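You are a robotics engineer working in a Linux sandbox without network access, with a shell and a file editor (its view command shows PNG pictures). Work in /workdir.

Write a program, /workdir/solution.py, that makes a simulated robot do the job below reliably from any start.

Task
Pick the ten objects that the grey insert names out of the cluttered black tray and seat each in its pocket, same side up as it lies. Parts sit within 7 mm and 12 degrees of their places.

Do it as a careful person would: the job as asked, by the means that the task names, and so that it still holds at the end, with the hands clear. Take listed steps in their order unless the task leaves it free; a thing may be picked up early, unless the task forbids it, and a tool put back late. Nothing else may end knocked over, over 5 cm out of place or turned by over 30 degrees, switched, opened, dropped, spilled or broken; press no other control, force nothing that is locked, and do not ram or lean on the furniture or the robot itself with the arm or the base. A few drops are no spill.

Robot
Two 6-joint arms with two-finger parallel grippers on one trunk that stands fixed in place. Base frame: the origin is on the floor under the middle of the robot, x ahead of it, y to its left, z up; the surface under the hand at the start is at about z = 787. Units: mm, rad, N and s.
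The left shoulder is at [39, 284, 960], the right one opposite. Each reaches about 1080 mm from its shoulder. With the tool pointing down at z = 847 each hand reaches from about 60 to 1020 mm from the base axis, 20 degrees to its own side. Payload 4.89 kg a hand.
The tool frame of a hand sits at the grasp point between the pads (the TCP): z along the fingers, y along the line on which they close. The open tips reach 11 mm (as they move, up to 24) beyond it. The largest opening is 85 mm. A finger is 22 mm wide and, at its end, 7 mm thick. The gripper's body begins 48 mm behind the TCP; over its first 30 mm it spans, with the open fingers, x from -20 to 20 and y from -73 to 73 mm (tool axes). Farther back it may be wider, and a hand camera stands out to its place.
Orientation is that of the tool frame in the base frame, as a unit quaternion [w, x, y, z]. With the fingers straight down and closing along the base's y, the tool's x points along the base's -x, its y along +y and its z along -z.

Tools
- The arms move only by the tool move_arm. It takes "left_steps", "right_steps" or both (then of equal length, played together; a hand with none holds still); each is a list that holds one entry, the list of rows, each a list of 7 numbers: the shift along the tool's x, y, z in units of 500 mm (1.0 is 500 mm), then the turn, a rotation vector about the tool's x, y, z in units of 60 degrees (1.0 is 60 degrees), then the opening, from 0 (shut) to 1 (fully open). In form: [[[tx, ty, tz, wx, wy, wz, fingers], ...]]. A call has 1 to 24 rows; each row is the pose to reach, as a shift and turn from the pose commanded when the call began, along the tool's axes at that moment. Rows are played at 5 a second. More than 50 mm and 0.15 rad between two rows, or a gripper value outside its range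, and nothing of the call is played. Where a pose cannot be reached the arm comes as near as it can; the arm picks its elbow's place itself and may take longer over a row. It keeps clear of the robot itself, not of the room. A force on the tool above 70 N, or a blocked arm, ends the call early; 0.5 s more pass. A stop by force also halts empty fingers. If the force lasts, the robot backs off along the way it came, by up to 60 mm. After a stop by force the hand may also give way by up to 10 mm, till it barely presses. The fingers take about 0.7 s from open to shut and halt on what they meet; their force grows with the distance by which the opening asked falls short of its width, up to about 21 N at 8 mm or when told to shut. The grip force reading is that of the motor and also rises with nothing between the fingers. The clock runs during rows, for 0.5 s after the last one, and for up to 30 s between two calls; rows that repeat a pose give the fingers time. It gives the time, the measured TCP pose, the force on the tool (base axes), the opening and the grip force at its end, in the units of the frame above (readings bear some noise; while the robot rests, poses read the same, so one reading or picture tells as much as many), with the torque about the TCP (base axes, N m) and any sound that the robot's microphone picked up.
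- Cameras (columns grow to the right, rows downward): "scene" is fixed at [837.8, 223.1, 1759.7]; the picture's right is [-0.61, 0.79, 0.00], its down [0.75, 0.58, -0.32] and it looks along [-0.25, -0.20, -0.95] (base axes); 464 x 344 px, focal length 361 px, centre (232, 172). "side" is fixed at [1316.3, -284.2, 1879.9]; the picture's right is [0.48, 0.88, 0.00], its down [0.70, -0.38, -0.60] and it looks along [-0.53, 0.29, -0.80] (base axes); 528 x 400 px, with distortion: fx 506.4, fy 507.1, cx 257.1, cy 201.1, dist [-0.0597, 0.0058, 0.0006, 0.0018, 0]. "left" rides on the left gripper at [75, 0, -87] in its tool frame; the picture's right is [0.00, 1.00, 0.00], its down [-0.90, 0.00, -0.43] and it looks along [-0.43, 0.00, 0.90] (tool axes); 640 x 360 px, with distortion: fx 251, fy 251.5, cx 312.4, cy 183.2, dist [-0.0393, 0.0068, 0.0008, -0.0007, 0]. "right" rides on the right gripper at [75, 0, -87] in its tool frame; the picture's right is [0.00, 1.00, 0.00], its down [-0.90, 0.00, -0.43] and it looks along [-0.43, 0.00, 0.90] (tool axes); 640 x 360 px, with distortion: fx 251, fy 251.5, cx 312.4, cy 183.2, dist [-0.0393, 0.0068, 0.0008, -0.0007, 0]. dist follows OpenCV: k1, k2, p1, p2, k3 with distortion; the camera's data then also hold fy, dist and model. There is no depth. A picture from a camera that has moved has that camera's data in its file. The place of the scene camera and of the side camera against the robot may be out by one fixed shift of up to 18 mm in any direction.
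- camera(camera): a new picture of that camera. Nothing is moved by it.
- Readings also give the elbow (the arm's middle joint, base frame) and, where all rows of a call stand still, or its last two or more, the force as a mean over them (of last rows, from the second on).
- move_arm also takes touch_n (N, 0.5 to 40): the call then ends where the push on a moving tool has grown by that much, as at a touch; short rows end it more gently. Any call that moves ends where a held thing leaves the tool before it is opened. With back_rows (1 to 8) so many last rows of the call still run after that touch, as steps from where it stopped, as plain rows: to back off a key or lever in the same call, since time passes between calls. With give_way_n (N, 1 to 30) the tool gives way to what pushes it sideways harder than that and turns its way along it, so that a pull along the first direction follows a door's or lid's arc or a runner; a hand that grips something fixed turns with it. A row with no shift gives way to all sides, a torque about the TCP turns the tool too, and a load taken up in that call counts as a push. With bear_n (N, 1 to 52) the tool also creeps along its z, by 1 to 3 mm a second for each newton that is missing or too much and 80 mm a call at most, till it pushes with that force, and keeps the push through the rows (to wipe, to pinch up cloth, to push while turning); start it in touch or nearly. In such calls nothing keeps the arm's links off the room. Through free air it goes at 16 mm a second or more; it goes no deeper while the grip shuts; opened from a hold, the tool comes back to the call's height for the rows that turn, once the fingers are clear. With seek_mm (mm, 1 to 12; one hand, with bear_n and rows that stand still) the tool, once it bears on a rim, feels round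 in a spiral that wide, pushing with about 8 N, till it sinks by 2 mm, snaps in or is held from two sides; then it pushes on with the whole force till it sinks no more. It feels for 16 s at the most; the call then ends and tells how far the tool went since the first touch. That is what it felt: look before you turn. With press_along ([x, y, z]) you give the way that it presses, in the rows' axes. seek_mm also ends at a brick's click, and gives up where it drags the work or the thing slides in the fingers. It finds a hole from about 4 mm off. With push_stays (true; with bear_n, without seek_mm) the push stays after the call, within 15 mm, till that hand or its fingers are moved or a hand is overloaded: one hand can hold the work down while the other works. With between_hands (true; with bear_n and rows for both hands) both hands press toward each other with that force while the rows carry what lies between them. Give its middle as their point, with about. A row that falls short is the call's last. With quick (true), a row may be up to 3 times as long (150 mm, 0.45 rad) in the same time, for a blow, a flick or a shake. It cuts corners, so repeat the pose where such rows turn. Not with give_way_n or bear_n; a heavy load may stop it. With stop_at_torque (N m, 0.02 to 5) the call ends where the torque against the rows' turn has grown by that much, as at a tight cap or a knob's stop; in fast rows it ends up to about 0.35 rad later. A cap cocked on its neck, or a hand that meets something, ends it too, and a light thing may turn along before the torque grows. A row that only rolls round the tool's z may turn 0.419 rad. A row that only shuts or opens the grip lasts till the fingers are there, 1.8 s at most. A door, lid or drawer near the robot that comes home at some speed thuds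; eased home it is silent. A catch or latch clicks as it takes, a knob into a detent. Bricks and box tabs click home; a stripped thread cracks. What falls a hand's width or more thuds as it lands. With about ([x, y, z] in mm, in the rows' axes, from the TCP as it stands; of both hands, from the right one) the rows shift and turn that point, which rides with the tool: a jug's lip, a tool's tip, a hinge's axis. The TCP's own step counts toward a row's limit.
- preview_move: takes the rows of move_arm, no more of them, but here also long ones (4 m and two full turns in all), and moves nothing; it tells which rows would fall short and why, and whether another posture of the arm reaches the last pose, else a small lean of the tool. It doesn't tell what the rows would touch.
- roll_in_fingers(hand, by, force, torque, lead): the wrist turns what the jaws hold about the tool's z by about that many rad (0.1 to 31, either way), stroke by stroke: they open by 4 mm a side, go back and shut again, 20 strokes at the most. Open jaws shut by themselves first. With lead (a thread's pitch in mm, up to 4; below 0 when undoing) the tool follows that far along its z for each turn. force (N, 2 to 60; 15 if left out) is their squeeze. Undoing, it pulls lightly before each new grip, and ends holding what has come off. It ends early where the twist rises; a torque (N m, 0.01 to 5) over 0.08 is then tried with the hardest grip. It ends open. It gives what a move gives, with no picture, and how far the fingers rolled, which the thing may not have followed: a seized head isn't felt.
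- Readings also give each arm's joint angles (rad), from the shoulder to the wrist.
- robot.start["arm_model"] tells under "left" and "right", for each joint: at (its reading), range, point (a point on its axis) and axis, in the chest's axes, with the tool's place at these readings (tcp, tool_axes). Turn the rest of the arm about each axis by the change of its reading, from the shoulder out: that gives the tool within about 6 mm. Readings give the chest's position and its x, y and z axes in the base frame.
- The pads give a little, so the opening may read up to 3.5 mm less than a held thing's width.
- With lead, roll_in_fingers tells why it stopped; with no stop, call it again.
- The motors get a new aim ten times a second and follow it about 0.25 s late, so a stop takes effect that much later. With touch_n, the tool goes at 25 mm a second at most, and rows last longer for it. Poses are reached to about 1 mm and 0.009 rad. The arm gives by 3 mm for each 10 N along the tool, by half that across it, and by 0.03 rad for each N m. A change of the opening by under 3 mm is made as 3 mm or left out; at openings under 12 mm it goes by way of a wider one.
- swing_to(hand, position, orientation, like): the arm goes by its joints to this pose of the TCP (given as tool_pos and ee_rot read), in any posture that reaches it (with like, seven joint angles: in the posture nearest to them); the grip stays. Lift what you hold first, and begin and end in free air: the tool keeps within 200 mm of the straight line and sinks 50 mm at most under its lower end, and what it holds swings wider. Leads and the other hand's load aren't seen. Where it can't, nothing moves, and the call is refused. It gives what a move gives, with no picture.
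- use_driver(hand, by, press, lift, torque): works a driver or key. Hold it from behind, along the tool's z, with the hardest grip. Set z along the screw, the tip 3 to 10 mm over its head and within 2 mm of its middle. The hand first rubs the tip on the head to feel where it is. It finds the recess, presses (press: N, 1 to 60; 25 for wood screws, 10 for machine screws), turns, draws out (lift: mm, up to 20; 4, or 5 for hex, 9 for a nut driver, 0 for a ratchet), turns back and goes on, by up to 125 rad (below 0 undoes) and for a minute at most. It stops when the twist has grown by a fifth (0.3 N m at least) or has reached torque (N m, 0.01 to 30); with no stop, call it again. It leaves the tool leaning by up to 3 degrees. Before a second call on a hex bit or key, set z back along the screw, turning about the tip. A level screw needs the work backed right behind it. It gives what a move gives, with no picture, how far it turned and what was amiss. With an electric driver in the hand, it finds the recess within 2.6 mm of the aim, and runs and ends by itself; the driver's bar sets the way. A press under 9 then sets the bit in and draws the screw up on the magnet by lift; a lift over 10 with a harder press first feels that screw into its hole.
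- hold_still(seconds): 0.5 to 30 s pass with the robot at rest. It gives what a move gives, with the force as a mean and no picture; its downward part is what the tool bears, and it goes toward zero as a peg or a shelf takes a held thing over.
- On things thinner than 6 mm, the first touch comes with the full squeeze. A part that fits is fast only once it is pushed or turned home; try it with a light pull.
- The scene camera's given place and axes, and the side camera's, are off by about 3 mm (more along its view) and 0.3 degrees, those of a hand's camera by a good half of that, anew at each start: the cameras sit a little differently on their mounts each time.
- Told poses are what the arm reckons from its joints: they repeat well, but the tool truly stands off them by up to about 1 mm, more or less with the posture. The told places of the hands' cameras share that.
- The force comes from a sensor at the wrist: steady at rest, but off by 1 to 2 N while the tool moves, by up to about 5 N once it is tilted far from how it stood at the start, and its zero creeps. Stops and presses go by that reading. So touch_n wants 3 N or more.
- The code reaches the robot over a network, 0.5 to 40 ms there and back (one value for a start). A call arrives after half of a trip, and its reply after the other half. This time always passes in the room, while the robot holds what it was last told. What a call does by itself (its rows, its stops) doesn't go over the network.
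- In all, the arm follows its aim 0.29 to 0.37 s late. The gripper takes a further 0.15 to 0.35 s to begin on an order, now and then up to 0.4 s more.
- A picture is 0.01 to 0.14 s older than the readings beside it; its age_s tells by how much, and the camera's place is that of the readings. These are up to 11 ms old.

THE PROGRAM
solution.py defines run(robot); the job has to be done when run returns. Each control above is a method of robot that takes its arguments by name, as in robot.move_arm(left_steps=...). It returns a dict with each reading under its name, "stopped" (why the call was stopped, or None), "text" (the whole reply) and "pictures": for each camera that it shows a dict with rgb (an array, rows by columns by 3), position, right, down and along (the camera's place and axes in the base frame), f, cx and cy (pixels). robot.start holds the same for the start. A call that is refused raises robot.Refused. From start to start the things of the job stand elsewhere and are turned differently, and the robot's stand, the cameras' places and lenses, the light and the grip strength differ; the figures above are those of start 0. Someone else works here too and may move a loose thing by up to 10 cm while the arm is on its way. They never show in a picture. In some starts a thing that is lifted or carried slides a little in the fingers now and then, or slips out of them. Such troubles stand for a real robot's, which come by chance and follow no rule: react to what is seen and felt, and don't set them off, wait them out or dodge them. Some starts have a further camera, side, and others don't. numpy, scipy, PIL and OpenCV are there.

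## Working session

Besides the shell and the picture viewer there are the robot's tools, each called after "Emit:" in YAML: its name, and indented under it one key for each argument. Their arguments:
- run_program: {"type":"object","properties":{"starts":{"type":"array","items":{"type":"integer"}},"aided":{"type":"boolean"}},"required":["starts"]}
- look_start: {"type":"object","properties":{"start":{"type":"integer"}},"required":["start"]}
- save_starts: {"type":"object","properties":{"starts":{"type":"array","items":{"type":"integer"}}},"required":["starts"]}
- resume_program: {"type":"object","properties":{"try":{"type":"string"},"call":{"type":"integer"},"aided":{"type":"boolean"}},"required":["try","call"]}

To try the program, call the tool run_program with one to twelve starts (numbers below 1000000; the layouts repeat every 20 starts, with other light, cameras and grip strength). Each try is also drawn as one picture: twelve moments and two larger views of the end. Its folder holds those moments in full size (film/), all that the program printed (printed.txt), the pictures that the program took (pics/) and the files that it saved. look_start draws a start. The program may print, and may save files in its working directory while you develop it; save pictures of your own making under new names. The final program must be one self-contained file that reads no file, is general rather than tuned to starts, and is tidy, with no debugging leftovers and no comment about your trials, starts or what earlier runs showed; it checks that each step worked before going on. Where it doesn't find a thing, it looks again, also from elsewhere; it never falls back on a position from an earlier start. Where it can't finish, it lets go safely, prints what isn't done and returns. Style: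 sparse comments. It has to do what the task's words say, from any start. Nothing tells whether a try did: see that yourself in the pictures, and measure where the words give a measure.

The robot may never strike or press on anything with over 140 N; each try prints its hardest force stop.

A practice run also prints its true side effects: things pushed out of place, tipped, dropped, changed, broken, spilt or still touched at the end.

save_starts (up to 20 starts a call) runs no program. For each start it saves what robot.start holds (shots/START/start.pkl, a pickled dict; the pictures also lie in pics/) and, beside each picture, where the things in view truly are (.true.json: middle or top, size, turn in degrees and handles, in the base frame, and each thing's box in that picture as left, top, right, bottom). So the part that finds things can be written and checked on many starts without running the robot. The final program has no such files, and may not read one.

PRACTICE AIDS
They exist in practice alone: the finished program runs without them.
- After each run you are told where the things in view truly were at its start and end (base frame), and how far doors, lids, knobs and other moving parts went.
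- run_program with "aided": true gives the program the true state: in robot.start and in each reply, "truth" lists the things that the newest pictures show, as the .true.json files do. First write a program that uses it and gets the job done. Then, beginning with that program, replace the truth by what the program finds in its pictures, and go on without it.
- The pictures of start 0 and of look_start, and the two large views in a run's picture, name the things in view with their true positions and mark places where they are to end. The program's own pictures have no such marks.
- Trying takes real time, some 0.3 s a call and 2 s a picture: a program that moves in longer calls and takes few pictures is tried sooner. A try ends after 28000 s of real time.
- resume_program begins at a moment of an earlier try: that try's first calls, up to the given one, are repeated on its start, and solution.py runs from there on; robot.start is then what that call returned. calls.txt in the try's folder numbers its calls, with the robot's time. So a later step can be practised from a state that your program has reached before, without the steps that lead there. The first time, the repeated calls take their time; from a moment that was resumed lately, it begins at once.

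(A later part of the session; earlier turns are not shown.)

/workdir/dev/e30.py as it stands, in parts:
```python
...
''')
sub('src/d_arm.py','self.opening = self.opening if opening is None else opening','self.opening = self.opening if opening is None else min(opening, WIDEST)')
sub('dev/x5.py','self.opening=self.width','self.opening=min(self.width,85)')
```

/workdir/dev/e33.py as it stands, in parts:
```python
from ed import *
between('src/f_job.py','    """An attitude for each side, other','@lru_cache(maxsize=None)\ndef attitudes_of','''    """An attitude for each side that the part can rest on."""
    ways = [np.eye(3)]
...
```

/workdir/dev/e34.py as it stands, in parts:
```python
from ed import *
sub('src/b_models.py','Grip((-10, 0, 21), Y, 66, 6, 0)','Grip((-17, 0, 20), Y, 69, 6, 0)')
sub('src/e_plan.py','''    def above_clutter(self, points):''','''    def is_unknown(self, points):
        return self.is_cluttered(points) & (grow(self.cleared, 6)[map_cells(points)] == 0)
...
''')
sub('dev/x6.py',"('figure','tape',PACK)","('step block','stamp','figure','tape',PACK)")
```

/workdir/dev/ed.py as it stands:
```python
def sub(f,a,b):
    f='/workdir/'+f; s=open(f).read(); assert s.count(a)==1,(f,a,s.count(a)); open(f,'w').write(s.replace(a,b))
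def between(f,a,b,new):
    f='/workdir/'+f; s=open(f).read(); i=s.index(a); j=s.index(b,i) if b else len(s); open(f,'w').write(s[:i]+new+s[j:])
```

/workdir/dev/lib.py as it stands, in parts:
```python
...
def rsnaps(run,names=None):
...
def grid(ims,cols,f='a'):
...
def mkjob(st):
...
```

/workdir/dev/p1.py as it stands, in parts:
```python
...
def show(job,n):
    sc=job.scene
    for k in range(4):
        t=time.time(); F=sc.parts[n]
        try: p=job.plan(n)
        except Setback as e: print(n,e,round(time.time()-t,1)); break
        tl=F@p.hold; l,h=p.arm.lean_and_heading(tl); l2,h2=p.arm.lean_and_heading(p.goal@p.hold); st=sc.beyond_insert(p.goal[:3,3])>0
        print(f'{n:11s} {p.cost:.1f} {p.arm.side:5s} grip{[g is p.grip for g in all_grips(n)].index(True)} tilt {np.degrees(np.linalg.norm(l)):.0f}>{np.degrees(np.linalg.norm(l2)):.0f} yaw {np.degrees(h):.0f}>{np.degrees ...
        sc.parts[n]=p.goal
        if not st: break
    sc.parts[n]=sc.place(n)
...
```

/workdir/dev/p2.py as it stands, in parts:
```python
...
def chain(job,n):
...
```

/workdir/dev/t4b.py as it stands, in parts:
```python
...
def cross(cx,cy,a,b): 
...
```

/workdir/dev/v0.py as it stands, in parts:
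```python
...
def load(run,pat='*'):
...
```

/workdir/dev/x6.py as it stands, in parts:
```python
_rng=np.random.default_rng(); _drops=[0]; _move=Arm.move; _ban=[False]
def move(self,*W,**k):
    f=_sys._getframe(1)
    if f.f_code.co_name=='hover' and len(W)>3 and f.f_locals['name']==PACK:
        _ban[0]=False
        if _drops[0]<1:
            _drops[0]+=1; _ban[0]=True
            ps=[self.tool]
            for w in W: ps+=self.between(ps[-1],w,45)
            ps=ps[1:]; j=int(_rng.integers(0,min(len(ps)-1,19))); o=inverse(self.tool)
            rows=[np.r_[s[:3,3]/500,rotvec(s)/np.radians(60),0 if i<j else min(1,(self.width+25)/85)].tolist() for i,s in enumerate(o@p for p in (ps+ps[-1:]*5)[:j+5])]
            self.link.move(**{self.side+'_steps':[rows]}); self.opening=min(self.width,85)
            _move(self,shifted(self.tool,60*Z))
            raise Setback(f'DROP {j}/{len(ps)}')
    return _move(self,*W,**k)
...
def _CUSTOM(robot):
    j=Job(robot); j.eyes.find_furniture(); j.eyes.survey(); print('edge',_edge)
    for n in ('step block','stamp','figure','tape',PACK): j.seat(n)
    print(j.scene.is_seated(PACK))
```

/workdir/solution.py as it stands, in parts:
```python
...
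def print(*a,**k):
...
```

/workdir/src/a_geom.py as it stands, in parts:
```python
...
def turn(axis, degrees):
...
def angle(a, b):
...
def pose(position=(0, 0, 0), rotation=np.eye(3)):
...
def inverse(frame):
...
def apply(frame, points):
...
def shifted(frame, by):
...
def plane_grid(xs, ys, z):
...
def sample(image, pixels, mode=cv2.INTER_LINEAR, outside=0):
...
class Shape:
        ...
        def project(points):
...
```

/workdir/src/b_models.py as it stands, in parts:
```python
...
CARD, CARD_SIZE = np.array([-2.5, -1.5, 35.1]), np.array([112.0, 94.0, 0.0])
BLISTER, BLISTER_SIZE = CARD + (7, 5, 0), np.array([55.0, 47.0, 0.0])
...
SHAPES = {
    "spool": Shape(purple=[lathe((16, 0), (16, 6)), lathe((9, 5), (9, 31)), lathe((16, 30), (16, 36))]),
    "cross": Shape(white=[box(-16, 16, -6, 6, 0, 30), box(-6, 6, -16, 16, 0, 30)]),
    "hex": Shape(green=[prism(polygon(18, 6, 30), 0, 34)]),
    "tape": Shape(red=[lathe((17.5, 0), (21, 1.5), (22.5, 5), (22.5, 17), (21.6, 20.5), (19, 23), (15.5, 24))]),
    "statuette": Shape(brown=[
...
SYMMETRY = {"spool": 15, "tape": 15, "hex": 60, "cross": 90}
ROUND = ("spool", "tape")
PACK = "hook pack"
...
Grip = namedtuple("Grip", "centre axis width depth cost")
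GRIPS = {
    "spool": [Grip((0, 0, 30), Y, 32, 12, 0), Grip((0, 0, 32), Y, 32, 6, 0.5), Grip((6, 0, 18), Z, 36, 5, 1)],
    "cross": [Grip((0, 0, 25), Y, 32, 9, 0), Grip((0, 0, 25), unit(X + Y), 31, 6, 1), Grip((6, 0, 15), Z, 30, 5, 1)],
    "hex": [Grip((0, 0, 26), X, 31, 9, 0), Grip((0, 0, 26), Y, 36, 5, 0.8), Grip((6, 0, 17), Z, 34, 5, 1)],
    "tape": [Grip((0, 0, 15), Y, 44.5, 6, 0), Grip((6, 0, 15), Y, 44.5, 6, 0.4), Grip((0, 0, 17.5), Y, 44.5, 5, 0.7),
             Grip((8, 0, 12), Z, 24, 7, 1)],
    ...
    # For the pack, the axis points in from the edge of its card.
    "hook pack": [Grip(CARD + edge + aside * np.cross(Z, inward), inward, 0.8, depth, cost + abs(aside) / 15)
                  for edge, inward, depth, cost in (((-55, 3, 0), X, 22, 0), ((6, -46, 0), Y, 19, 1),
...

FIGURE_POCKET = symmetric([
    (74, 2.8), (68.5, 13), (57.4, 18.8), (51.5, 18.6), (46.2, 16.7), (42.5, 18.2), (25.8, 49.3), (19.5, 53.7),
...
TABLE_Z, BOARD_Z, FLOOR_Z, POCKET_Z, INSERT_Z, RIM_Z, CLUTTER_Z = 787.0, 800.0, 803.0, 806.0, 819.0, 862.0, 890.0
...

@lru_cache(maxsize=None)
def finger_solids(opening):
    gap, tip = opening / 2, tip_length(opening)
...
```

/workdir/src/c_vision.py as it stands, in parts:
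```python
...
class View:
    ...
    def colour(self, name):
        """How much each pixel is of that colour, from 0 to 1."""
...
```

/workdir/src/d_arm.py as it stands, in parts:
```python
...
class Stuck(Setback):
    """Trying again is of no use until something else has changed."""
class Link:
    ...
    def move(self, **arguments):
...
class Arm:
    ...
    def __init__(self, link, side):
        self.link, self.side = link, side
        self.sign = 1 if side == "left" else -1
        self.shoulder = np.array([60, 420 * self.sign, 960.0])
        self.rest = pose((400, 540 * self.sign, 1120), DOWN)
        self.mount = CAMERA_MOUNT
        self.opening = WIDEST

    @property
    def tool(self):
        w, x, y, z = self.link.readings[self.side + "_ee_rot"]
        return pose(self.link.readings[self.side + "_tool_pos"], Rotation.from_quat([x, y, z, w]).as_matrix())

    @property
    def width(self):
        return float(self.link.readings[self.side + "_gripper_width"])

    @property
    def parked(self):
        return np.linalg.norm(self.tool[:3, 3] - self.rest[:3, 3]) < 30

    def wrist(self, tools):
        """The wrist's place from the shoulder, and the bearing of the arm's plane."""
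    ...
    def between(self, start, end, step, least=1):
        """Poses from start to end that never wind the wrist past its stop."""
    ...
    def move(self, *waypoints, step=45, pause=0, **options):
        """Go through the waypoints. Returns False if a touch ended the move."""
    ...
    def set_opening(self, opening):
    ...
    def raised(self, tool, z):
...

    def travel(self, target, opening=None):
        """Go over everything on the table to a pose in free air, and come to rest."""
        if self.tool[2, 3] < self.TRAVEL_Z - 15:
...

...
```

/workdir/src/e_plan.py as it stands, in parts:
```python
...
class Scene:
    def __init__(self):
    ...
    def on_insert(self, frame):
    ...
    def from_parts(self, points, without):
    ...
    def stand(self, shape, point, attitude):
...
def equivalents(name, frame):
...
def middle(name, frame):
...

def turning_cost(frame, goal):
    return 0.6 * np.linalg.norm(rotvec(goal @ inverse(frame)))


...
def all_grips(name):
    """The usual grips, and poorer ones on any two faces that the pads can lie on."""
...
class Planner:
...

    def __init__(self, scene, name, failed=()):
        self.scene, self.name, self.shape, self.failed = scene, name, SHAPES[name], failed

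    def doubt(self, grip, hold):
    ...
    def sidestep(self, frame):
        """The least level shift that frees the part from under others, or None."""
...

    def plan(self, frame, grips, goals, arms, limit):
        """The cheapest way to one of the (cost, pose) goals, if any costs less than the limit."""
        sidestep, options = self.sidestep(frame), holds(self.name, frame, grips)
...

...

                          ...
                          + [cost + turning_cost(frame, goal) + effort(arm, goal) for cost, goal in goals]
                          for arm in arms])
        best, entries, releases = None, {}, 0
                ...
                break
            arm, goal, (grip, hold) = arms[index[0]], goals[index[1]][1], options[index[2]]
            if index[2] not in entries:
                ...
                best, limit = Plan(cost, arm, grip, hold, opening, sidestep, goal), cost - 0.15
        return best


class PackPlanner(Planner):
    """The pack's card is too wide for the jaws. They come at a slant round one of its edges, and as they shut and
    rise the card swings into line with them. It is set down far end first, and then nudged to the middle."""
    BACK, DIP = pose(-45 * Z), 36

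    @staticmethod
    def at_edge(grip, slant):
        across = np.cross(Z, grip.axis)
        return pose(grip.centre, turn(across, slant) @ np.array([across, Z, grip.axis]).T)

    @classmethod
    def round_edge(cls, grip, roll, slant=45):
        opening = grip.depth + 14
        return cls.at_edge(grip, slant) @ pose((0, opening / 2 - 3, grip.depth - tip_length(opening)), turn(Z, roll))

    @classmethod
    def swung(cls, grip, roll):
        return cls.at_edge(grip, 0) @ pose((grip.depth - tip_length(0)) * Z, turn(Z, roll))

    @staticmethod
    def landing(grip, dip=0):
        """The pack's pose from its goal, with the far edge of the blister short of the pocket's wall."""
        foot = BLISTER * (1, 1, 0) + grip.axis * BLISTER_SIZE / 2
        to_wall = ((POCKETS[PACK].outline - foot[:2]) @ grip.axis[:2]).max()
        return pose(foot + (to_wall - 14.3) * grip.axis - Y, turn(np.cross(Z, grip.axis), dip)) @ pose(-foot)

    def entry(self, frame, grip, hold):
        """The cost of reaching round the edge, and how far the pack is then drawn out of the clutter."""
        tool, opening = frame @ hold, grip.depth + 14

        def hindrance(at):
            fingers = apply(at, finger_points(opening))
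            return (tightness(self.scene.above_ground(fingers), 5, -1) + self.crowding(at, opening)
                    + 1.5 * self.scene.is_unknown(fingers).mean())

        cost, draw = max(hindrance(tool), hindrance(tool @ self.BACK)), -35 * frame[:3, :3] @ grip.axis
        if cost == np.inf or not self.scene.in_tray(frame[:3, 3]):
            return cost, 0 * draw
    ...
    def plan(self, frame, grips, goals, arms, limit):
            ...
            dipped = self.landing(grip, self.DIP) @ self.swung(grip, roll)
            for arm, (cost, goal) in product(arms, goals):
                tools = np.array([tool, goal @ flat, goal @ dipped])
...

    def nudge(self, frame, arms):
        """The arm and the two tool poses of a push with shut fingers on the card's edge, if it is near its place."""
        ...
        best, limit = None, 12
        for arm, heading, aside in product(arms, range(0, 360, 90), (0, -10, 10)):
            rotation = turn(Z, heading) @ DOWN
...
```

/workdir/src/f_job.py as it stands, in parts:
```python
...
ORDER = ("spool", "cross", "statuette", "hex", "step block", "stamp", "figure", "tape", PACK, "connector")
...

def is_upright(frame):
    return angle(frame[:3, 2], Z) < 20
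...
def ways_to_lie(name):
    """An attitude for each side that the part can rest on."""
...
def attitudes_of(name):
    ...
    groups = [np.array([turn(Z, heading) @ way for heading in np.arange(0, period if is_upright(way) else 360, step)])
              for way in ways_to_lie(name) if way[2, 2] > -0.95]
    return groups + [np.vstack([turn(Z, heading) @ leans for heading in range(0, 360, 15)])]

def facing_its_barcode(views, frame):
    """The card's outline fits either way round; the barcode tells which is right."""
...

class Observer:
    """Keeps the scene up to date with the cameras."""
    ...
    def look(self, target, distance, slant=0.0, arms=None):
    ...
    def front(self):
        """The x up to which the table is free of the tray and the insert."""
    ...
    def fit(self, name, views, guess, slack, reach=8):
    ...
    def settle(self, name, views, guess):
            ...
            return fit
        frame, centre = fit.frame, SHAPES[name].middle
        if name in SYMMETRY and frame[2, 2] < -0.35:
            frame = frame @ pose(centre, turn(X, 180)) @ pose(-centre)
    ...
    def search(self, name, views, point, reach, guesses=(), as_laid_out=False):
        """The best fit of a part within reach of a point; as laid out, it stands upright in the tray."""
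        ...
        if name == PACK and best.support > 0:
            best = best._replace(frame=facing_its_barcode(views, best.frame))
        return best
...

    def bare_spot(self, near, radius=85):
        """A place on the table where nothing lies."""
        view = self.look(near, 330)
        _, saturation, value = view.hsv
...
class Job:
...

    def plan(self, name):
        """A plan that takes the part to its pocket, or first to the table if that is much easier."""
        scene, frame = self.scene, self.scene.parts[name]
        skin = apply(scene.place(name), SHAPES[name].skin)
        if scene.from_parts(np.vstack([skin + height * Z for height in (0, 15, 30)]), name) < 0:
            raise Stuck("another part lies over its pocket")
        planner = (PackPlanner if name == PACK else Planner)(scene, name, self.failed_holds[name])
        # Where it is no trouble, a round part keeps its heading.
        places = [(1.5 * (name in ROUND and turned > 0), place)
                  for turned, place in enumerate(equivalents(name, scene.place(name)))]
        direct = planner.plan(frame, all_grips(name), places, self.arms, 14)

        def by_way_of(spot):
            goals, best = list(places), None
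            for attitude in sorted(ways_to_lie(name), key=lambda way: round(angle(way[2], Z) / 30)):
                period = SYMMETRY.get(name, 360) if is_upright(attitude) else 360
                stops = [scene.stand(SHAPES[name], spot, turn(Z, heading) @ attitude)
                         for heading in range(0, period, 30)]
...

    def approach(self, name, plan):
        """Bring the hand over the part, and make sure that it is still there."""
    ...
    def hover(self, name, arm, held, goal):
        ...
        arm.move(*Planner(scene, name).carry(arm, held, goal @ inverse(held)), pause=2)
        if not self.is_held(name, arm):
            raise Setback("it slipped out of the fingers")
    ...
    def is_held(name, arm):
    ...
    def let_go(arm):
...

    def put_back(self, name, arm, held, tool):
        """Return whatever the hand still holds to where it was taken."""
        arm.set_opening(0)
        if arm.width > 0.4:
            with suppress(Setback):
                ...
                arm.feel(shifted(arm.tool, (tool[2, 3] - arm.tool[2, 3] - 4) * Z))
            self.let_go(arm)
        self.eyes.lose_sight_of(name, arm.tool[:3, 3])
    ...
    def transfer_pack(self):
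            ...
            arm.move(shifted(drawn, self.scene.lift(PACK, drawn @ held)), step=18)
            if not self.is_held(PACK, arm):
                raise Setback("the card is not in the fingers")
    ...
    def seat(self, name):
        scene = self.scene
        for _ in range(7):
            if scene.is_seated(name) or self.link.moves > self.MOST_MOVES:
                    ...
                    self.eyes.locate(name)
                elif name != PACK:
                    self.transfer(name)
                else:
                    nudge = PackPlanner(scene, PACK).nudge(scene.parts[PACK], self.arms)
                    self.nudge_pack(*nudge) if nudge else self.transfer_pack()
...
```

```bash
cd /workdir/dev && cat > e35.py <<'EOF'
from ed import *
between('src/b_models.py','    "hook pack": [Grip(CARD + edge','FIGURE_POCKET','''    "hook pack": [Grip(CARD + edge + aside * CARD_SIZE * np.cross(Z, inward), inward, 0.8, depth, cost + 7 * abs(aside))
                  for edge, inward, depth, cost in (((-55, 3, 0), X, 22, 0), ((4, -46, 0), Y, 19, 1),
                                                    ((55, 3, 0), -X, 15, 2), ((4, 46, 0), -Y, 13, 2.5))
                  for aside in (0, -0.13, 0.13, -0.26, 0.26, -0.38, 0.38)],
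}
BLISTER_GRIPS = [Grip(BLISTER - 17 * Z, Y, 48, 6, 0), Grip(BLISTER - 17 * Z, X, 56, 6, 1)]

''')
between('src/f_job.py','def facing_its_barcode','class Observer','''def by_its_print(views, frame):
    """The card's outline fits either way round and either side up; what shows white on it tells which is right."""
    card = plane_grid(np.arange(-50, 51, 2), np.arange(-42, 43, 2), 0).reshape(-1, 3)

    def patch(x, y, length, width):
        return (2 * np.abs(card[:, :2] - (x, y)) < (length, width)).all(1)

    def match(view, at):
        sees_barcode = apply(inverse(at), view.eye)[2] > 0
        white = patch(-10, 23, 16, 28) if sees_barcode else patch(6, 4, 40, 36) | patch(-38, 0, 20, 70)
        blue = sample(np.maximum(view.colour("blue"), view.blocked), view.project(apply(at, card)), outside=1)
        return blue[~white].mean() - blue[white].mean()

    twins = [frame @ pose(CARD, turn(axis, 180)) for axis in (0 * Z, Z, X, Y)]
    return max(twins, key=lambda at: sum(match(view, at) for view in views)) @ pose(-CARD)


''')
sub('src/f_job.py','facing_its_barcode(views, best.frame)','by_its_print(views, best.frame)')
sub('src/f_job.py','''        frame, centre = fit.frame, SHAPES[name].middle
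''','''        frame, centre = by_its_print(views, fit.frame) if name == PACK else fit.frame, SHAPES[name].middle
''')
between('src/f_job.py','    def bare_spot(','        view = self.look(near','''    def table_spot(self):
        return np.array([np.clip(self.front() - 110, 340, 480), 0, TABLE_Z])

    def bare_spot(self, radius=85):
        """A place on the table where nothing lies, or None."""
        near = self.table_spot()
''')
between('src/f_job.py','    def plan(self, name):','    def approach(','''    def plan(self, name):
        """A plan that takes the part to its pocket, or first to the table if that is much easier."""
        scene, frame = self.scene, self.scene.parts[name]
        skin = apply(scene.place(name), SHAPES[name].skin)
        if scene.from_parts(np.vstack([skin + height * Z for height in (0, 15, 30)]), name) < 0:
            raise Stuck("another part lies over its pocket")
        planner = planner_for(name, frame)(scene, name, self.arms, self.failed_holds[name])
        plan = planner.direct(frame)
        limit = plan.cost if plan else 30
        if limit > 3.5 and planner.by_way_of(self.eyes.table_spot(), frame, limit):
            spot = self.eyes.bare_spot()
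            plan = (spot is not None and planner.by_way_of(spot, frame, limit)) or plan
        if plan is None:
            raise Stuck("there is no room to take it")
        return plan

''')
s=open('/workdir/src/f_job.py').read()
i=s.index('def is_upright'); j=s.index('@lru_cache(maxsize=None)\ndef attitudes_of'); moved=s[i:j]
open('/workdir/src/f_job.py','w').write(s[:i]+s[j:])
sub('src/e_plan.py','def turning_cost(',moved+'def turning_cost(')
sub('src/e_plan.py','''    def __init__(self, scene, name, failed=()):
        self.scene, self.name, self.shape, self.failed = scene, name, SHAPES[name], failed
''','''    def __init__(self, scene, name, arms=(), failed=()):
        self.scene, self.name, self.shape, self.arms, self.failed = scene, name, SHAPES[name], arms, failed
''')
sub('src/e_plan.py','''    def plan(self, frame, grips, goals, arms, limit):
        """The cheapest''','''    def plan(self, frame, grips, goals, limit):
        """The cheapest''')
sub('src/e_plan.py','                          for arm in arms])','                          for arm in self.arms])')
sub('src/e_plan.py','= arms[index[0]], goals','= self.arms[index[0]], goals')
sub('src/e_plan.py','''    def plan(self, frame, grips, goals, arms, limit):
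        best''','''    def plan(self, frame, grips, goals, limit):
        best''')
sub('src/e_plan.py','product(arms, goals)','product(self.arms, goals)')
sub('src/e_plan.py','def nudge(self, frame, arms)','def nudge(self, frame)')
sub('src/e_plan.py','product(arms, range(0, 360, 90)','product(self.arms, range(0, 360, 90)')
sub('src/e_plan.py','''        return best


class PackPlanner(Planner):''','''        return best

    def places(self):
        """The goals in the pocket. Where it is no trouble, a round part keeps its heading."""
        return [(1.5 * (self.name in ROUND and turned > 0), place)
                for turned, place in enumerate(equivalents(self.name, self.scene.place(self.name)))]

    def stops(self, spot, attitude):
        period = SYMMETRY.get(self.name, 360) if is_upright(attitude) else 360
        return [self.scene.stand(self.shape, spot, turn(Z, heading) @ attitude) for heading in range(0, period, 30)]

    def stages(self, stops, grips, goals):
        """The stops from which the part can go on to a goal, as goals themselves."""
        onward = [(self.plan(stop, grips, goals, 20), stop) for stop in stops]
        return [(plan.cost + 1, same) for plan, stop in onward if plan for same in equivalents(self.name, stop)]

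    def direct(self, frame):
        return self.plan(frame, all_grips(self.name), self.places(), 14)

    def by_way_of(self, spot, frame, limit):
        """The first step of the cheapest way that sets the part down on the table, to take it again there."""
        if self.name != PACK and self.sidestep(frame) is None:
            return None
        goals, best = self.places(), None
        for attitude in sorted(ways_to_lie(self.name), key=lambda way: round(angle(way[2], Z) / 30)):
            stages = self.stages(self.stops(spot, attitude), GRIPS[self.name], goals)
            best = self.plan(frame, all_grips(self.name), stages, best.cost if best else limit) or best
            goals += stages
            if is_upright(frame) or self.name == PACK or (best and best.cost < 9):
                break
        return best


class TurnOverPlanner(Planner):
    """A pack that lies on its card is taken by the blister and leant on its hanger edge, from where it tips over."""

    def direct(self, frame):
        return None

    def by_way_of(self, spot, frame, limit):
        goals = [(0, stop) for stop in self.stops(spot, turn(Y, -70))]
        goals += self.stages(self.stops(spot, turn(X, 180)), BLISTER_GRIPS, goals)
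        return self.plan(frame, BLISTER_GRIPS, goals, limit)


class PackPlanner(Planner):''')
open('/workdir/src/e_plan.py','a').write('''

def planner_for(name, frame):
    if name != PACK:
        return Planner
    return PackPlanner if frame[2, 2] > -0.5 else TurnOverPlanner
''')
between('src/f_job.py','    @staticmethod\n    def is_held','    def put_back','')
sub('src/d_arm.py','''    @property
    def parked(self):''','''    @property
    def is_holding(self):
        """Whether the fingers, told to shut, have halted on something."""
        return self.width > 0.4

    @property
    def parked(self):''')
sub('src/d_arm.py','''    def travel(self''','''    def let_go(self):
        self.set_opening(self.width + 10)
        clear = self.tool @ pose(-65 * Z)
        self.move(clear, self.raised(shifted(clear, 15 * Z), self.TRAVEL_Z), step=22, pause=2)

    def travel(self''')
s=open('/workdir/src/f_job.py').read()
s=s.replace('if not self.is_held(PACK, arm):','if not arm.is_holding or arm.width > 4:').replace('self.is_held(name, arm)','arm.is_holding').replace('self.let_go(arm)','arm.let_go()').replace('if arm.width > 0.4:','if arm.is_holding:')
s=s.replace('''elif name != PACK:
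                    self.transfer''','''elif planner_for(name, scene.parts[name]) is not PackPlanner:
                    self.transfer''').replace('PackPlanner(scene, PACK).nudge(scene.parts[PACK], self.arms)','PackPlanner(scene, PACK, self.arms).nudge(scene.parts[PACK])')
open('/workdir/src/f_job.py','w').write(s)
import re
for f in ('p1.py','p2.py','p4.py','p5.py'):
    s=open(f).read(); s=re.sub(r'job.eyes.bare_spot=lambda near: ?near','job.eyes.bare_spot=job.eyes.table_spot',s).replace('in all_grips(n)]','in all_grips(n)+BLISTER_GRIPS]'); open(f,'w').write(s)
EOF
python e35.py; cat > w6.py <<'EOF'
from p2 import *
for (run,n,ins,tray,parts,f,t),ks in zip(pickle.load(open('stuck_020.pkl','rb')),([73,75,78,80],[89,91,93,95],[],[106,108,111,113])):
    job=mkjob(dict(insert=ins,tray=tray,parts=parts)); job.eyes.bare_spot=job.eyes.table_spot; job.scene.parts.pop(n,None)
    if ks:
        vs=rsnaps(run.split('/')[-1],ks); f=job.eyes.search(n,vs,middle(n,f.frame),150)
    job.scene.parts[n]=f.frame; print(run[-3:],round(f.support,2),middle(n,f.frame),f.frame[:3,0],f.frame[:3,2],chain(job,n))
EOF
timeout 500 python w6.py; cat s1.py
```

```text
100 0.28 [680.56 -64.14 842.62] [-0.22 -0.86 -0.47] [ 0.3   0.39 -0.87]  [8.0 r g28 19>12 up180] [6.0 l g28 56>54 up70] [5.1 l g14 20>90 up0] [1.3 l g0 45>45] 5s
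101 0.83 [690.16 132.32 840.08] [ 0.76 -0.65  0.08] [-0.    0.12  0.99]  [3.9 l g3 50>45] 2s
102 0.74 [839.64 234.25 836.97] [ 0.86 -0.51 -0.  ] [0. 0. 1.]  [6.4 l g26 45>45] 2s
104 0.75 [ 766.9  -147.96  830.95] [-0.95  0.27 -0.15] [ 0.15 -0.02 -0.99]  [7.8 r g28 1>8 up180] [6.3 r g28 56>54 up70] [5.3 r g14 20>90 up0] [1.3 l g0 45>45] 5s
from lib import *
def first(run):
    V=[v for v in rsnaps(run,range(7,24)) if v.tool[2,3]>1000 and not v.r['state']['parts']][-4:]
    st=pickle.load(open(sorted(glob.glob(f'../runs/{run}/state_*.pkl'))[0],'rb')); return V,st
if __name__=='__main__':
  for d in sum((sorted(glob.glob('../runs/'+p)) for p in sys.argv[1:]),[]):
    run=os.path.basename(d); V,st=first(run); job=mkjob(st); sc=job.scene; sc.parts={}; sc.tray=find_tray(V).frame; T={}
    for v in V: T.update(v.T)
    out=[]; t=time.time()
    for n in PLAINEST_FIRST:
        f=job.eyes.search(n,V,sc.tray[:3,3],260,(),True)
        if f.support>GLIMPSED: sc.parts[n]=f.frame
        e=max(misfit(n,f.frame,tpose(n,T[N[n]]))) if f.frame is not None else 99
        out.append(f"{n[:4]} {f.support:.2f}"+(f' !{e:.0f}' if e>4 else ''))
    print(run[-3:],*out,f'{time.time()-t:.0f}s',flush=True)
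```

```bash
cd /workdir/dev && python - <<'EOF'
from ed import *
sub('src/f_job.py','if way[2, 2] > -0.95]','if way[2, 2] > -0.95 or name == PACK]')
EOF
timeout 500 python w6.py; timeout 300 python s1.py '020_start10[0-2]'; sed -n 100,333p ../src/c_vision.py
```

```text
100 0.28 [705.37 -56.89 790.44] [0.39 0.92 0.01] [-0.04  0.01  1.  ]  STUCK 2s
101 0.83 [690.16 132.32 840.08] [ 0.76 -0.65  0.08] [-0.    0.12  0.99]  [3.9 l g3 50>45] 1s
102 0.74 [839.64 234.25 836.97] [ 0.86 -0.51 -0.  ] [0. 0. 1.]  [6.4 l g26 45>45] 2s
104 0.75 [ 766.9  -147.96  830.95] [-0.95  0.27 -0.15] [ 0.15 -0.02 -0.99]  [7.8 r g28 1>8 up180] [6.3 r g28 56>54 up70] [5.3 r g14 20>90 up0] [1.3 l g0 45>45] 5s
100 figu 0.76 hook 0.81 hex 0.84 spoo 0.81 step 0.88 stat 0.78 conn 0.87 tape 0.61 cros 0.78 stam 0.87 8s
101 figu 0.79 hook 0.79 hex 0.84 spoo 0.85 step 0.73 stat 0.80 conn 0.84 tape 0.66 cros 0.85 stam 0.81 5s
102 figu 0.80 hook 0.75 hex 0.85 spoo 0.84 step 0.86 stat 0.70 conn 0.90 tape 0.70 cros 0.83 stam 0.87 6s
                    share *= 1 - ramp(saturation, 0.72, 0.82) * ramp(value, 90, 130)
            elif name == "black":
                share = ramp(value, 130, 70)
            elif name == "pale":
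                level = np.minimum(self.smooth.mean(2), 255).astype(np.uint8)
                around = np.maximum(cv2.medianBlur(level, 81), ndimage.grey_opening(level, 41))
                share = self.colour("grey") * ramp(level - 1.0 * around, 0.12 * (262.0 - around), 0.4 * (262.0 - around))
            else:
                dim, bright = {"grey": (50, 100), "white": (25, 70), "clear": (256, 257)}[name]
                share = ramp(saturation, 0.3, 0.18) * ramp(value, dim, bright)
            self.maps[name] = share.astype(np.float32)
        return self.maps[name]


def grow(mask, pixels):
    return cv2.dilate(mask, cv2.getStructuringElement(cv2.MORPH_ELLIPSE, (2 * pixels + 1,) * 2))


Matches = namedtuple("Matches", "point normal target weight length")


def match_edges(view, contour, frame, reach, covered, ground):
    """For each edge point in sight, the likeliest picture edge within reach pixels across it."""
    edges, out, rim = contour
    pixels = view.project(apply(frame, edges.point))
    free = sample(covered, pixels, cv2.INTER_NEAREST, outside=1) == 0 if len(pixels) else np.zeros(0, bool)
    free &= apply(frame, edges.point)[:, 2] > ground
    if not free.any():
        return None
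    edges, out, rim, pixels = subset(edges, free), out[free], rim[free], pixels[free]
    tangent = view.project(apply(frame, edges.point + edges.along)) - pixels
    normal = unit(tangent[:, ::-1] * (1, -1))
    normal *= np.sign(((view.project(apply(frame, edges.point + out)) - pixels) * normal).sum(1))[:, None]
    steps = np.arange(-reach - 2, reach + 2.1, 0.5)
    lines = pixels[:, None] + steps[None, :, None] * normal[:, None]
    profile = sample(view.tones, lines)
    own = np.zeros(lines.shape[:2], np.float32)
    for colour in set(edges.colour):
        own[edges.colour == colour] = sample(view.colour(colour), lines[edges.colour == colour])

    change = profile[:, 4:-2] - profile[:, 2:-4]
    strength = np.linalg.norm(change, axis=2)
    before, here, after = strength[:, :-2], strength[:, 1:-1], strength[:, 2:]
    hued = np.isin(edges.colour, list(HUES))
    beyond = np.where(rim[:, None], 1 - 0.75 * own[:, 8:], own[:, 8:])
    score = own[:, :-8] * np.where(hued[:, None], beyond, 1) * ramp(here, 2, 6) * here / (here + 10)
    score *= (here >= before) & (here > after)
    score *= (edges.colour != "black")[:, None] | (change[:, 1:-1].sum(2) > 0)
    hidden = sample(covered, lines, cv2.INTER_NEAREST, outside=1)
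    score *= (hidden[:, :-8] == 0) & (hidden[:, 8:] == 0)
    best = (score * np.exp(-(steps[4:-4] / reach) ** 2)).argmax(1)
    before, here, after, score = (column[np.arange(len(best)), best] for column in (before, here, after, score))
    offset = steps[4:-4][best] + np.clip(0.25 * (after - before) / (2 * here - before - after + 1e-6), -0.3, 0.3)
    unlit = np.maximum(edges.face_a @ frame[2, :3], edges.face_b @ frame[2, :3]) < 0.4
    length = np.linalg.norm(tangent, axis=1) * edges.length * np.select([~hued & unlit, hued & ~rim], [0.3, 0.5], 1)
    return Matches(edges.point, normal, pixels + offset[:, None] * normal, ramp(score, 0.05, 0.5), length)


def agreement(view, matches, frame):
    """How well each model edge is borne out by a picture edge that runs along it."""
    error = ((matches.target - view.project(apply(frame, matches.point))) * matches.normal).sum(1)
    across, along = (
        np.linalg.norm(sample(view.tones, matches.target + way) - sample(view.tones, matches.target - way), axis=1)
        for way in (matches.normal, matches.normal[:, ::-1] * (1, -1)))
    return ramp(matches.weight, 0, 0.5) * ramp(np.abs(error), 2.5, 1.5) * ramp(along / (across + 1), 0.6, 0.3)


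# How far a pose may stray from its guess: mm along and degrees about the axes of a pivot.
STANDING, LOOSE = (30, 30, 0.05, 0.03, 0.03, 30), (30, 30, 8, 10, 10, 30)
Fit = namedtuple("Fit", "frame support")


def align(model, views, guess, pivot, slack, reach=8, others=(), ground=0.0):
    """Move a model from the guess until its edges above the ground lie on the pictures' edges."""
    covers = [view.covered(others) for view in views]
    stiffness = 1 / np.r_[slack[:3], np.radians(slack[3:])] ** 2
    state, frame = np.zeros(6), guess
    for width in [w for w in (24, 14, 8, 4, 2) if w <= reach]:
        contours = [model.contour(view, frame) for view in views]
        for _ in range(2):
            found = [(view, match_edges(view, contour, frame, width, cover, ground))
                     for view, contour, cover in zip(views, contours, covers)]
            found = [(view, matches) for view, matches in found if matches]
            for scale in (0.7 * width, 0.4 * width, 0.25 * width + 0.2):
                hessian, pull = np.diag(stiffness), -stiffness * state
                for view, matches in found:
                    points = apply(frame, matches.point)
                    pixels = view.project(points)
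                    error = ((matches.target - pixels) * matches.normal).sum(1)
                    slope = np.stack([((view.project(points + axis) - pixels) * matches.normal).sum(1)
                                      for axis in pivot[:3, :3].T], 1)
                    rows = np.c_[slope, np.cross(apply(inverse(pivot), points) - state[:3], slope)]
                    weight = matches.weight * matches.length / 4 / (1 + (error / scale) ** 2) ** 2
                    hessian = hessian + rows.T @ (rows * weight[:, None])
                    pull = pull + rows.T @ (weight * error)
                state = state + np.linalg.solve(hessian, pull)
                frame = pivot @ pose(state[:3], spin(state[3:])) @ inverse(pivot) @ guess
    agreeing = sum(agreement(view, matches, frame) @ matches.length for view, matches in found)
    return Fit(frame, agreeing / max(sum(matches.length.sum() for _, matches in found), 1))


def fit_shape(shape, views, guess, slack=STANDING, reach=8, others=(), pivot=None, ground=0.0):
    """Align a shape; its support also counts how much of it is in sight and has the right colours."""
    pivot = pose(apply(guess, shape.middle)) if pivot is None else pivot
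    fit = align(shape, views, guess, pivot, slack, reach, others, ground)
    colours = shape.paints
    coloured, area, in_sight = np.zeros(len(colours)), np.ones(len(colours)), 0.0
    for view in views:
        covered = view.covered(others)
        masks = [view.silhouette(shape, fit.frame, colour) for colour in colours]
        for index, colour in enumerate(colours):
            inside = (masks[index] > 0) & (sum(masks) == 1) & (covered == 0)
            coloured[index] += view.colour(colour)[inside].sum()
            area[index] += inside.sum()
        hidden = sample(covered, view.project(apply(fit.frame, shape.skin)), cv2.INTER_NEAREST, outside=1)
        in_sight = max(in_sight, 1 - hidden.mean())
    return fit._replace(support=fit.support * ramp((coloured / area).min(), 0.3, 0.75) * ramp(in_sight, 0.15, 0.35))


UNTOLD = 0.42
REDS = {"orange", "red", "crimson", "brown"}


def evidence(view, shape, things, marks):
    """How much each pixel speaks for each colour of the shape.

    Things may hide the shape; they and flat marks may share its colour."""
    layers = []
    for colour in shape.paints:
        share = view.colour(colour)
        if colour == "white":
            share = view.colour("pale") if len(shape.paints) == 1 else share * (0.47 + 0.25 * view.colour("pale"))
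        alike = REDS if colour in REDS else REDS | {"purple"} if colour == "plum" else {colour}
        rivals = [thing for thing in things + marks * (colour != "white") if alike & set(thing[0].colours)]
        share = np.where(view.covered(rivals), np.minimum(share, UNTOLD + 0.1), share)
        layers.append(np.maximum(share, UNTOLD * view.covered(things)))
    return np.array(layers, np.float32)


def blobs(views, evidences, shape, space, free):
    """Where in a grid of points the views agree on a lump of the shape's colour and size, likeliest first."""
    rows = space.reshape(len(space), -1, 3)
    votes = np.mean([sample(layers[-1], view.project(rows), outside=UNTOLD)
                     for view, layers in zip(views, evidences)], 0)
    hull = np.maximum(votes.reshape(free.shape) ** 3 - UNTOLD ** 3, 0) * free
    size = shape.radius / (space[1, 0, 0, 0] - space[0, 0, 0, 0])
    lumps = ndimage.gaussian_filter(hull, 0.3 * size, mode="constant")
    lumps -= 0.8 * ndimage.uniform_filter(lumps, (round(3 * size), round(3 * size), 1))
    peaks = (lumps == ndimage.maximum_filter(lumps, round(1.5 * size))) & (lumps > 0.01)
    return space[peaks][np.argsort(-lumps[peaks])]


def propose(views, evidences, shape, point, attitudes):
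    """Poses near a point, best first, by how well their coarse silhouettes fill the evidence."""
    half, play = 10, 7
    side = 2 * half + 1
    shifts = np.array([shift for shift in product(range(-play, play + 1), repeat=3) if np.linalg.norm(shift) < play])
    cells = np.arange(-half - play, half + play + 1)
    coat, paint = shape.coat
    coat = (coat - shape.middle).T.astype(np.float32)
    heights = attitudes[:, 2] @ coat
    # Of a white thing only the lit top stands out.
    shaded = heights < heights.max(1, keepdims=True) - (12 if shape.colours == ["white"] else np.inf)
    scores = 0
    for view, layers in zip(views, evidences):
        axes = swing(Z, view.eye - point)
        blur = 0.35 * shape.grain * view.focal[0] / np.linalg.norm(view.eye - point)
        pixels = view.project(point + shape.grain * plane_grid(cells, cells, 0) @ axes.T)
        row, column = np.rint(shifts @ axes[:, :2] + play).astype(int).T
        spots = np.rint((axes.T @ attitudes / shape.grain).astype(np.float32) @ coat + half).astype(np.int16)
        far_first = np.argsort(spots[:, 2], 1, kind="stable")
        spots = np.take_along_axis((spots[:, 0] * side + spots[:, 1]) * ~shaded, far_first, 1)
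        stencils = np.full((len(attitudes), side * side), -1, np.int8)
        np.put_along_axis(stencils, spots, paint[far_first], 1)
        stencils[:, 0] = -1
        for index, layer in enumerate(layers):
            patch = sample(cv2.GaussianBlur(layer, (0, 0), blur), pixels, outside=UNTOLD) - 0.48
            windows = np.lib.stride_tricks.sliding_window_view(patch, (side, side))
            scores = scores + (windows.reshape(*windows.shape[:2], -1) @ np.float32(stencils.T == index))[row, column]
    for index in np.argsort(-scores.max(0))[:600]:
        attitude = attitudes[index]
        yield pose(point + shape.grain * shifts[scores[:, index].argmax()] - attitude @ shape.middle, attitude)


MAP_CELL = 6.0
MAP_X, MAP_Y = np.arange(50, 1450, MAP_CELL), np.arange(-950, 950, MAP_CELL)


def mosaic(views, layers, z):
    """The mean of the views' layers on a level plane; 0 where none sees it."""
    total = count = 0
    for view in views:
        pixels = view.project(plane_grid(MAP_X, MAP_Y, z))
        free = (sample(view.blocked, pixels, cv2.INTER_NEAREST, outside=1) == 0)[..., None]
        total = total + np.stack([sample(layer, pixels) for layer in layers(view)], -1) * free
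        count = count + free
    return (total / np.maximum(count, 1)).astype(np.float32)


def search_plane(chart, patches, z, headings):
    """The pose at which a flat pattern of (outline, layer weights) best matches a mosaic."""
    half, results = 62, []
    for heading in headings:
        pattern = np.zeros((2 * half + 1, 2 * half + 1, chart.shape[2]), np.float32)
        for outline, weights in patches:
            cells = outline @ turn(Z, heading)[:2, :2].T / MAP_CELL + half
            cv2.fillPoly(pattern, [np.round(cells[:, ::-1] * 16).astype(np.int32)], weights, shift=4)
        _, score, _, (column, row) = cv2.minMaxLoc(cv2.matchTemplate(chart, pattern, cv2.TM_CCORR))
        results.append((score, pose((MAP_X[row + half], MAP_Y[column + half], z), turn(Z, heading))))
    return max(results, key=lambda result: result[0])[1]


def find_insert(views):
    def layers(view):
        reds = np.max([view.colour(colour) for colour in ("orange", "crimson", "brown")], 0)
        return view.colour("grey") - 0.5, view.colour("yellow"), reds, view.colour("blue")

    weights = {"yellow": (0, 4, 0, 0), "blue": (0, 0, 0, 4), "white": (1, 0, 0, 0), "green": (0,) * 4,
               "purple": (0,) * 4}
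    patches = [(rectangle(430, 330), (-2, 0, 0, 0)), (INSERT_EDGE, (1, -1, -1, -1))]
    patches += [(pocket.outline + pocket.centre, weights.get(pocket.colour, (0, 0, 4, 0)))
                for pocket in POCKETS.values()]
    guess = search_plane(mosaic(views, layers, INSERT_Z), patches, INSERT_Z, range(0, 360, 5))
    return align(INSERT, views, guess, guess, STANDING)


def find_tray(views):
    def layers(view):
        return [np.log(np.clip(view.hsv[2], 12, 70) / 35)]

    patches = [(rounded(535, 460, 54), (1,)), (TRAY_EDGE, (-1,)), (rectangle(430, 355), (0.1,))]
    guess = search_plane(mosaic(views, layers, RIM_Z), patches, RIM_Z, range(-90, 90, 3))
    fits = [align(TRAY, views, guess @ pose(rotation=turn(Z, heading)), guess, STANDING) for heading in (0, 180)]
    return max(fits, key=lambda fit: fit.support)
```

```bash
cd /workdir/dev && cat > w7.py <<'EOF'
from p2 import *
ims=[]
for (run,n,ins,tray,parts,f,t),ks in zip(pickle.load(open('stuck_020.pkl','rb')),([73,75,78,80],[89,91,93,95],[],[106,108,111,113])):
    for v in rsnaps(run.split('/')[-1],ks):
        g=plane_grid(np.arange(-60,60,.5),np.arange(-50,50,.5),0); u=v.project(apply(f.frame@pose(CARD),g))
        a=sample(v.rgb[:,:,::-1].astype(np.uint8).copy(),u); b=cv2.cvtColor((255*sample(v.colour('blue'),u)).astype(np.uint8),cv2.COLOR_GRAY2BGR)
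        ims.append(cv2.resize(np.hstack([a,b]),None,fx=.7,fy=.7))
grid(ims,4)
EOF
python w7.py
```

```text
(no output)
```

View /workdir/view/a.png

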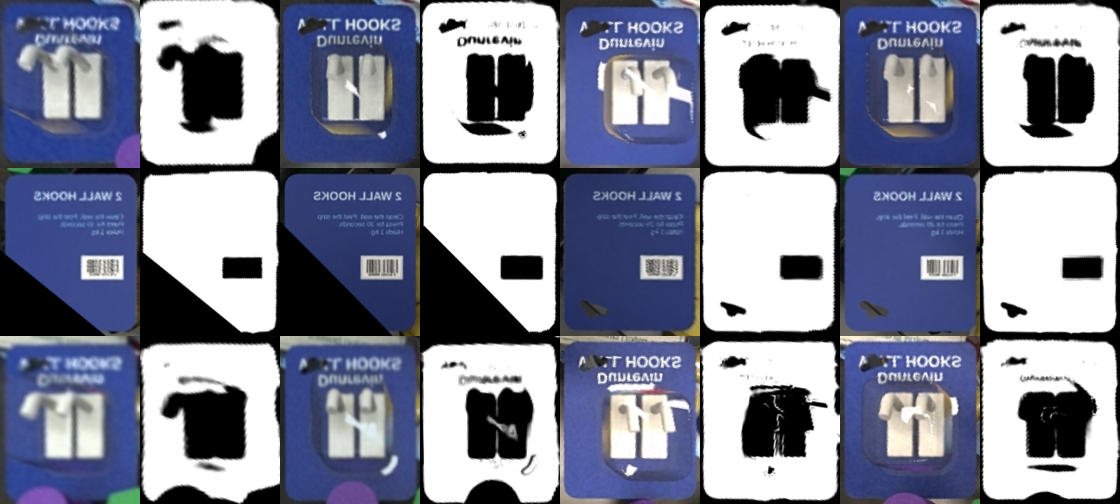

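```bash
cd /workdir/dev && python - <<'EOF'
from ed import *
between('src/f_job.py','        sees_barcode =','    twins =','''        hole, barcode, hooks = patch(-43, -21, 10, 18), patch(-10, 23, 16, 28), patch(4, 3, 48, 44)
        marks = card[hole | (barcode if apply(inverse(at), view.eye)[2] > 0 else hooks)]
        blue = np.where(view.blocked, np.float32(0.5), view.colour("blue"))
        return (0.5 - sample(blue, view.project(apply(at, marks)), outside=0.5)).sum()

''')
sub('src/f_job.py','what shows white on it tells','the marks on it tell')
sub('dev/x6.py','i//5','i//7')
sub('dev/x6.py',"for n in ('step block','stamp','figure','tape',PACK): j.seat(n)","for n in ORDER[:9]+(PACK,): j.seat(n)")
sub('dev/x6.py',"_rng.integers(0,min(len(ps)-1,19))","_rng.integers(3,6) if _drops[0]==1 else _rng.integers(0,max(1,min(len(ps)-1,19)))")
sub('dev/x6.py',"if _drops[0]<1:","if _drops[0]<2 and self.width<4 and f.f_locals['scene'].on_insert(f.f_locals['goal']):")
sub('dev/x6.py',"_ban[0]=True","_ban[0]=False")
sub('src/f_job.py','for _ in range(7):','for _ in range(9):')
EOF
timeout 500 python w6.py; timeout 300 python s1.py '020_start10[0-2]'; cd ..;  python build.py --extra dev/x6.py --calls 420 --clock 1300
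```

```text
100 0.72 [694.28 -62.49 821.01] [-0.92  0.4   0.  ] [-0. -0. -1.]  [7.4 l g28 0>0 up180] [6.0 r g28 56>54 up70] [5.1 r g14 20>90 up0] [1.3 l g0 45>45] 5s
101 0.83 [690.16 132.32 840.08] [ 0.76 -0.65  0.08] [-0.    0.12  0.99]  [3.9 l g3 50>45] 2s
102 0.74 [839.64 234.25 836.97] [ 0.86 -0.51 -0.  ] [0. 0. 1.]  [6.4 l g26 45>45] 2s
104 0.75 [ 766.9  -147.96  830.95] [-0.95  0.27 -0.15] [ 0.15 -0.02 -0.99]  [7.8 r g28 1>8 up180] [6.3 r g28 56>54 up70] [5.3 r g14 20>90 up0] [1.3 l g0 45>45] 5s
100 figu 0.76 hook 0.81 hex 0.84 spoo 0.81 step 0.88 stat 0.78 conn 0.87 tape 0.61 cros 0.78 stam 0.87 8s
101 figu 0.79 hook 0.79 hex 0.84 spoo 0.85 step 0.73 stat 0.80 conn 0.84 tape 0.66 cros 0.85 stam 0.81 6s
102 figu 0.80 hook 0.75 hex 0.85 spoo 0.84 step 0.86 stat 0.70 conn 0.90 tape 0.70 cros 0.83 stam 0.87 6s
2071 lines
```

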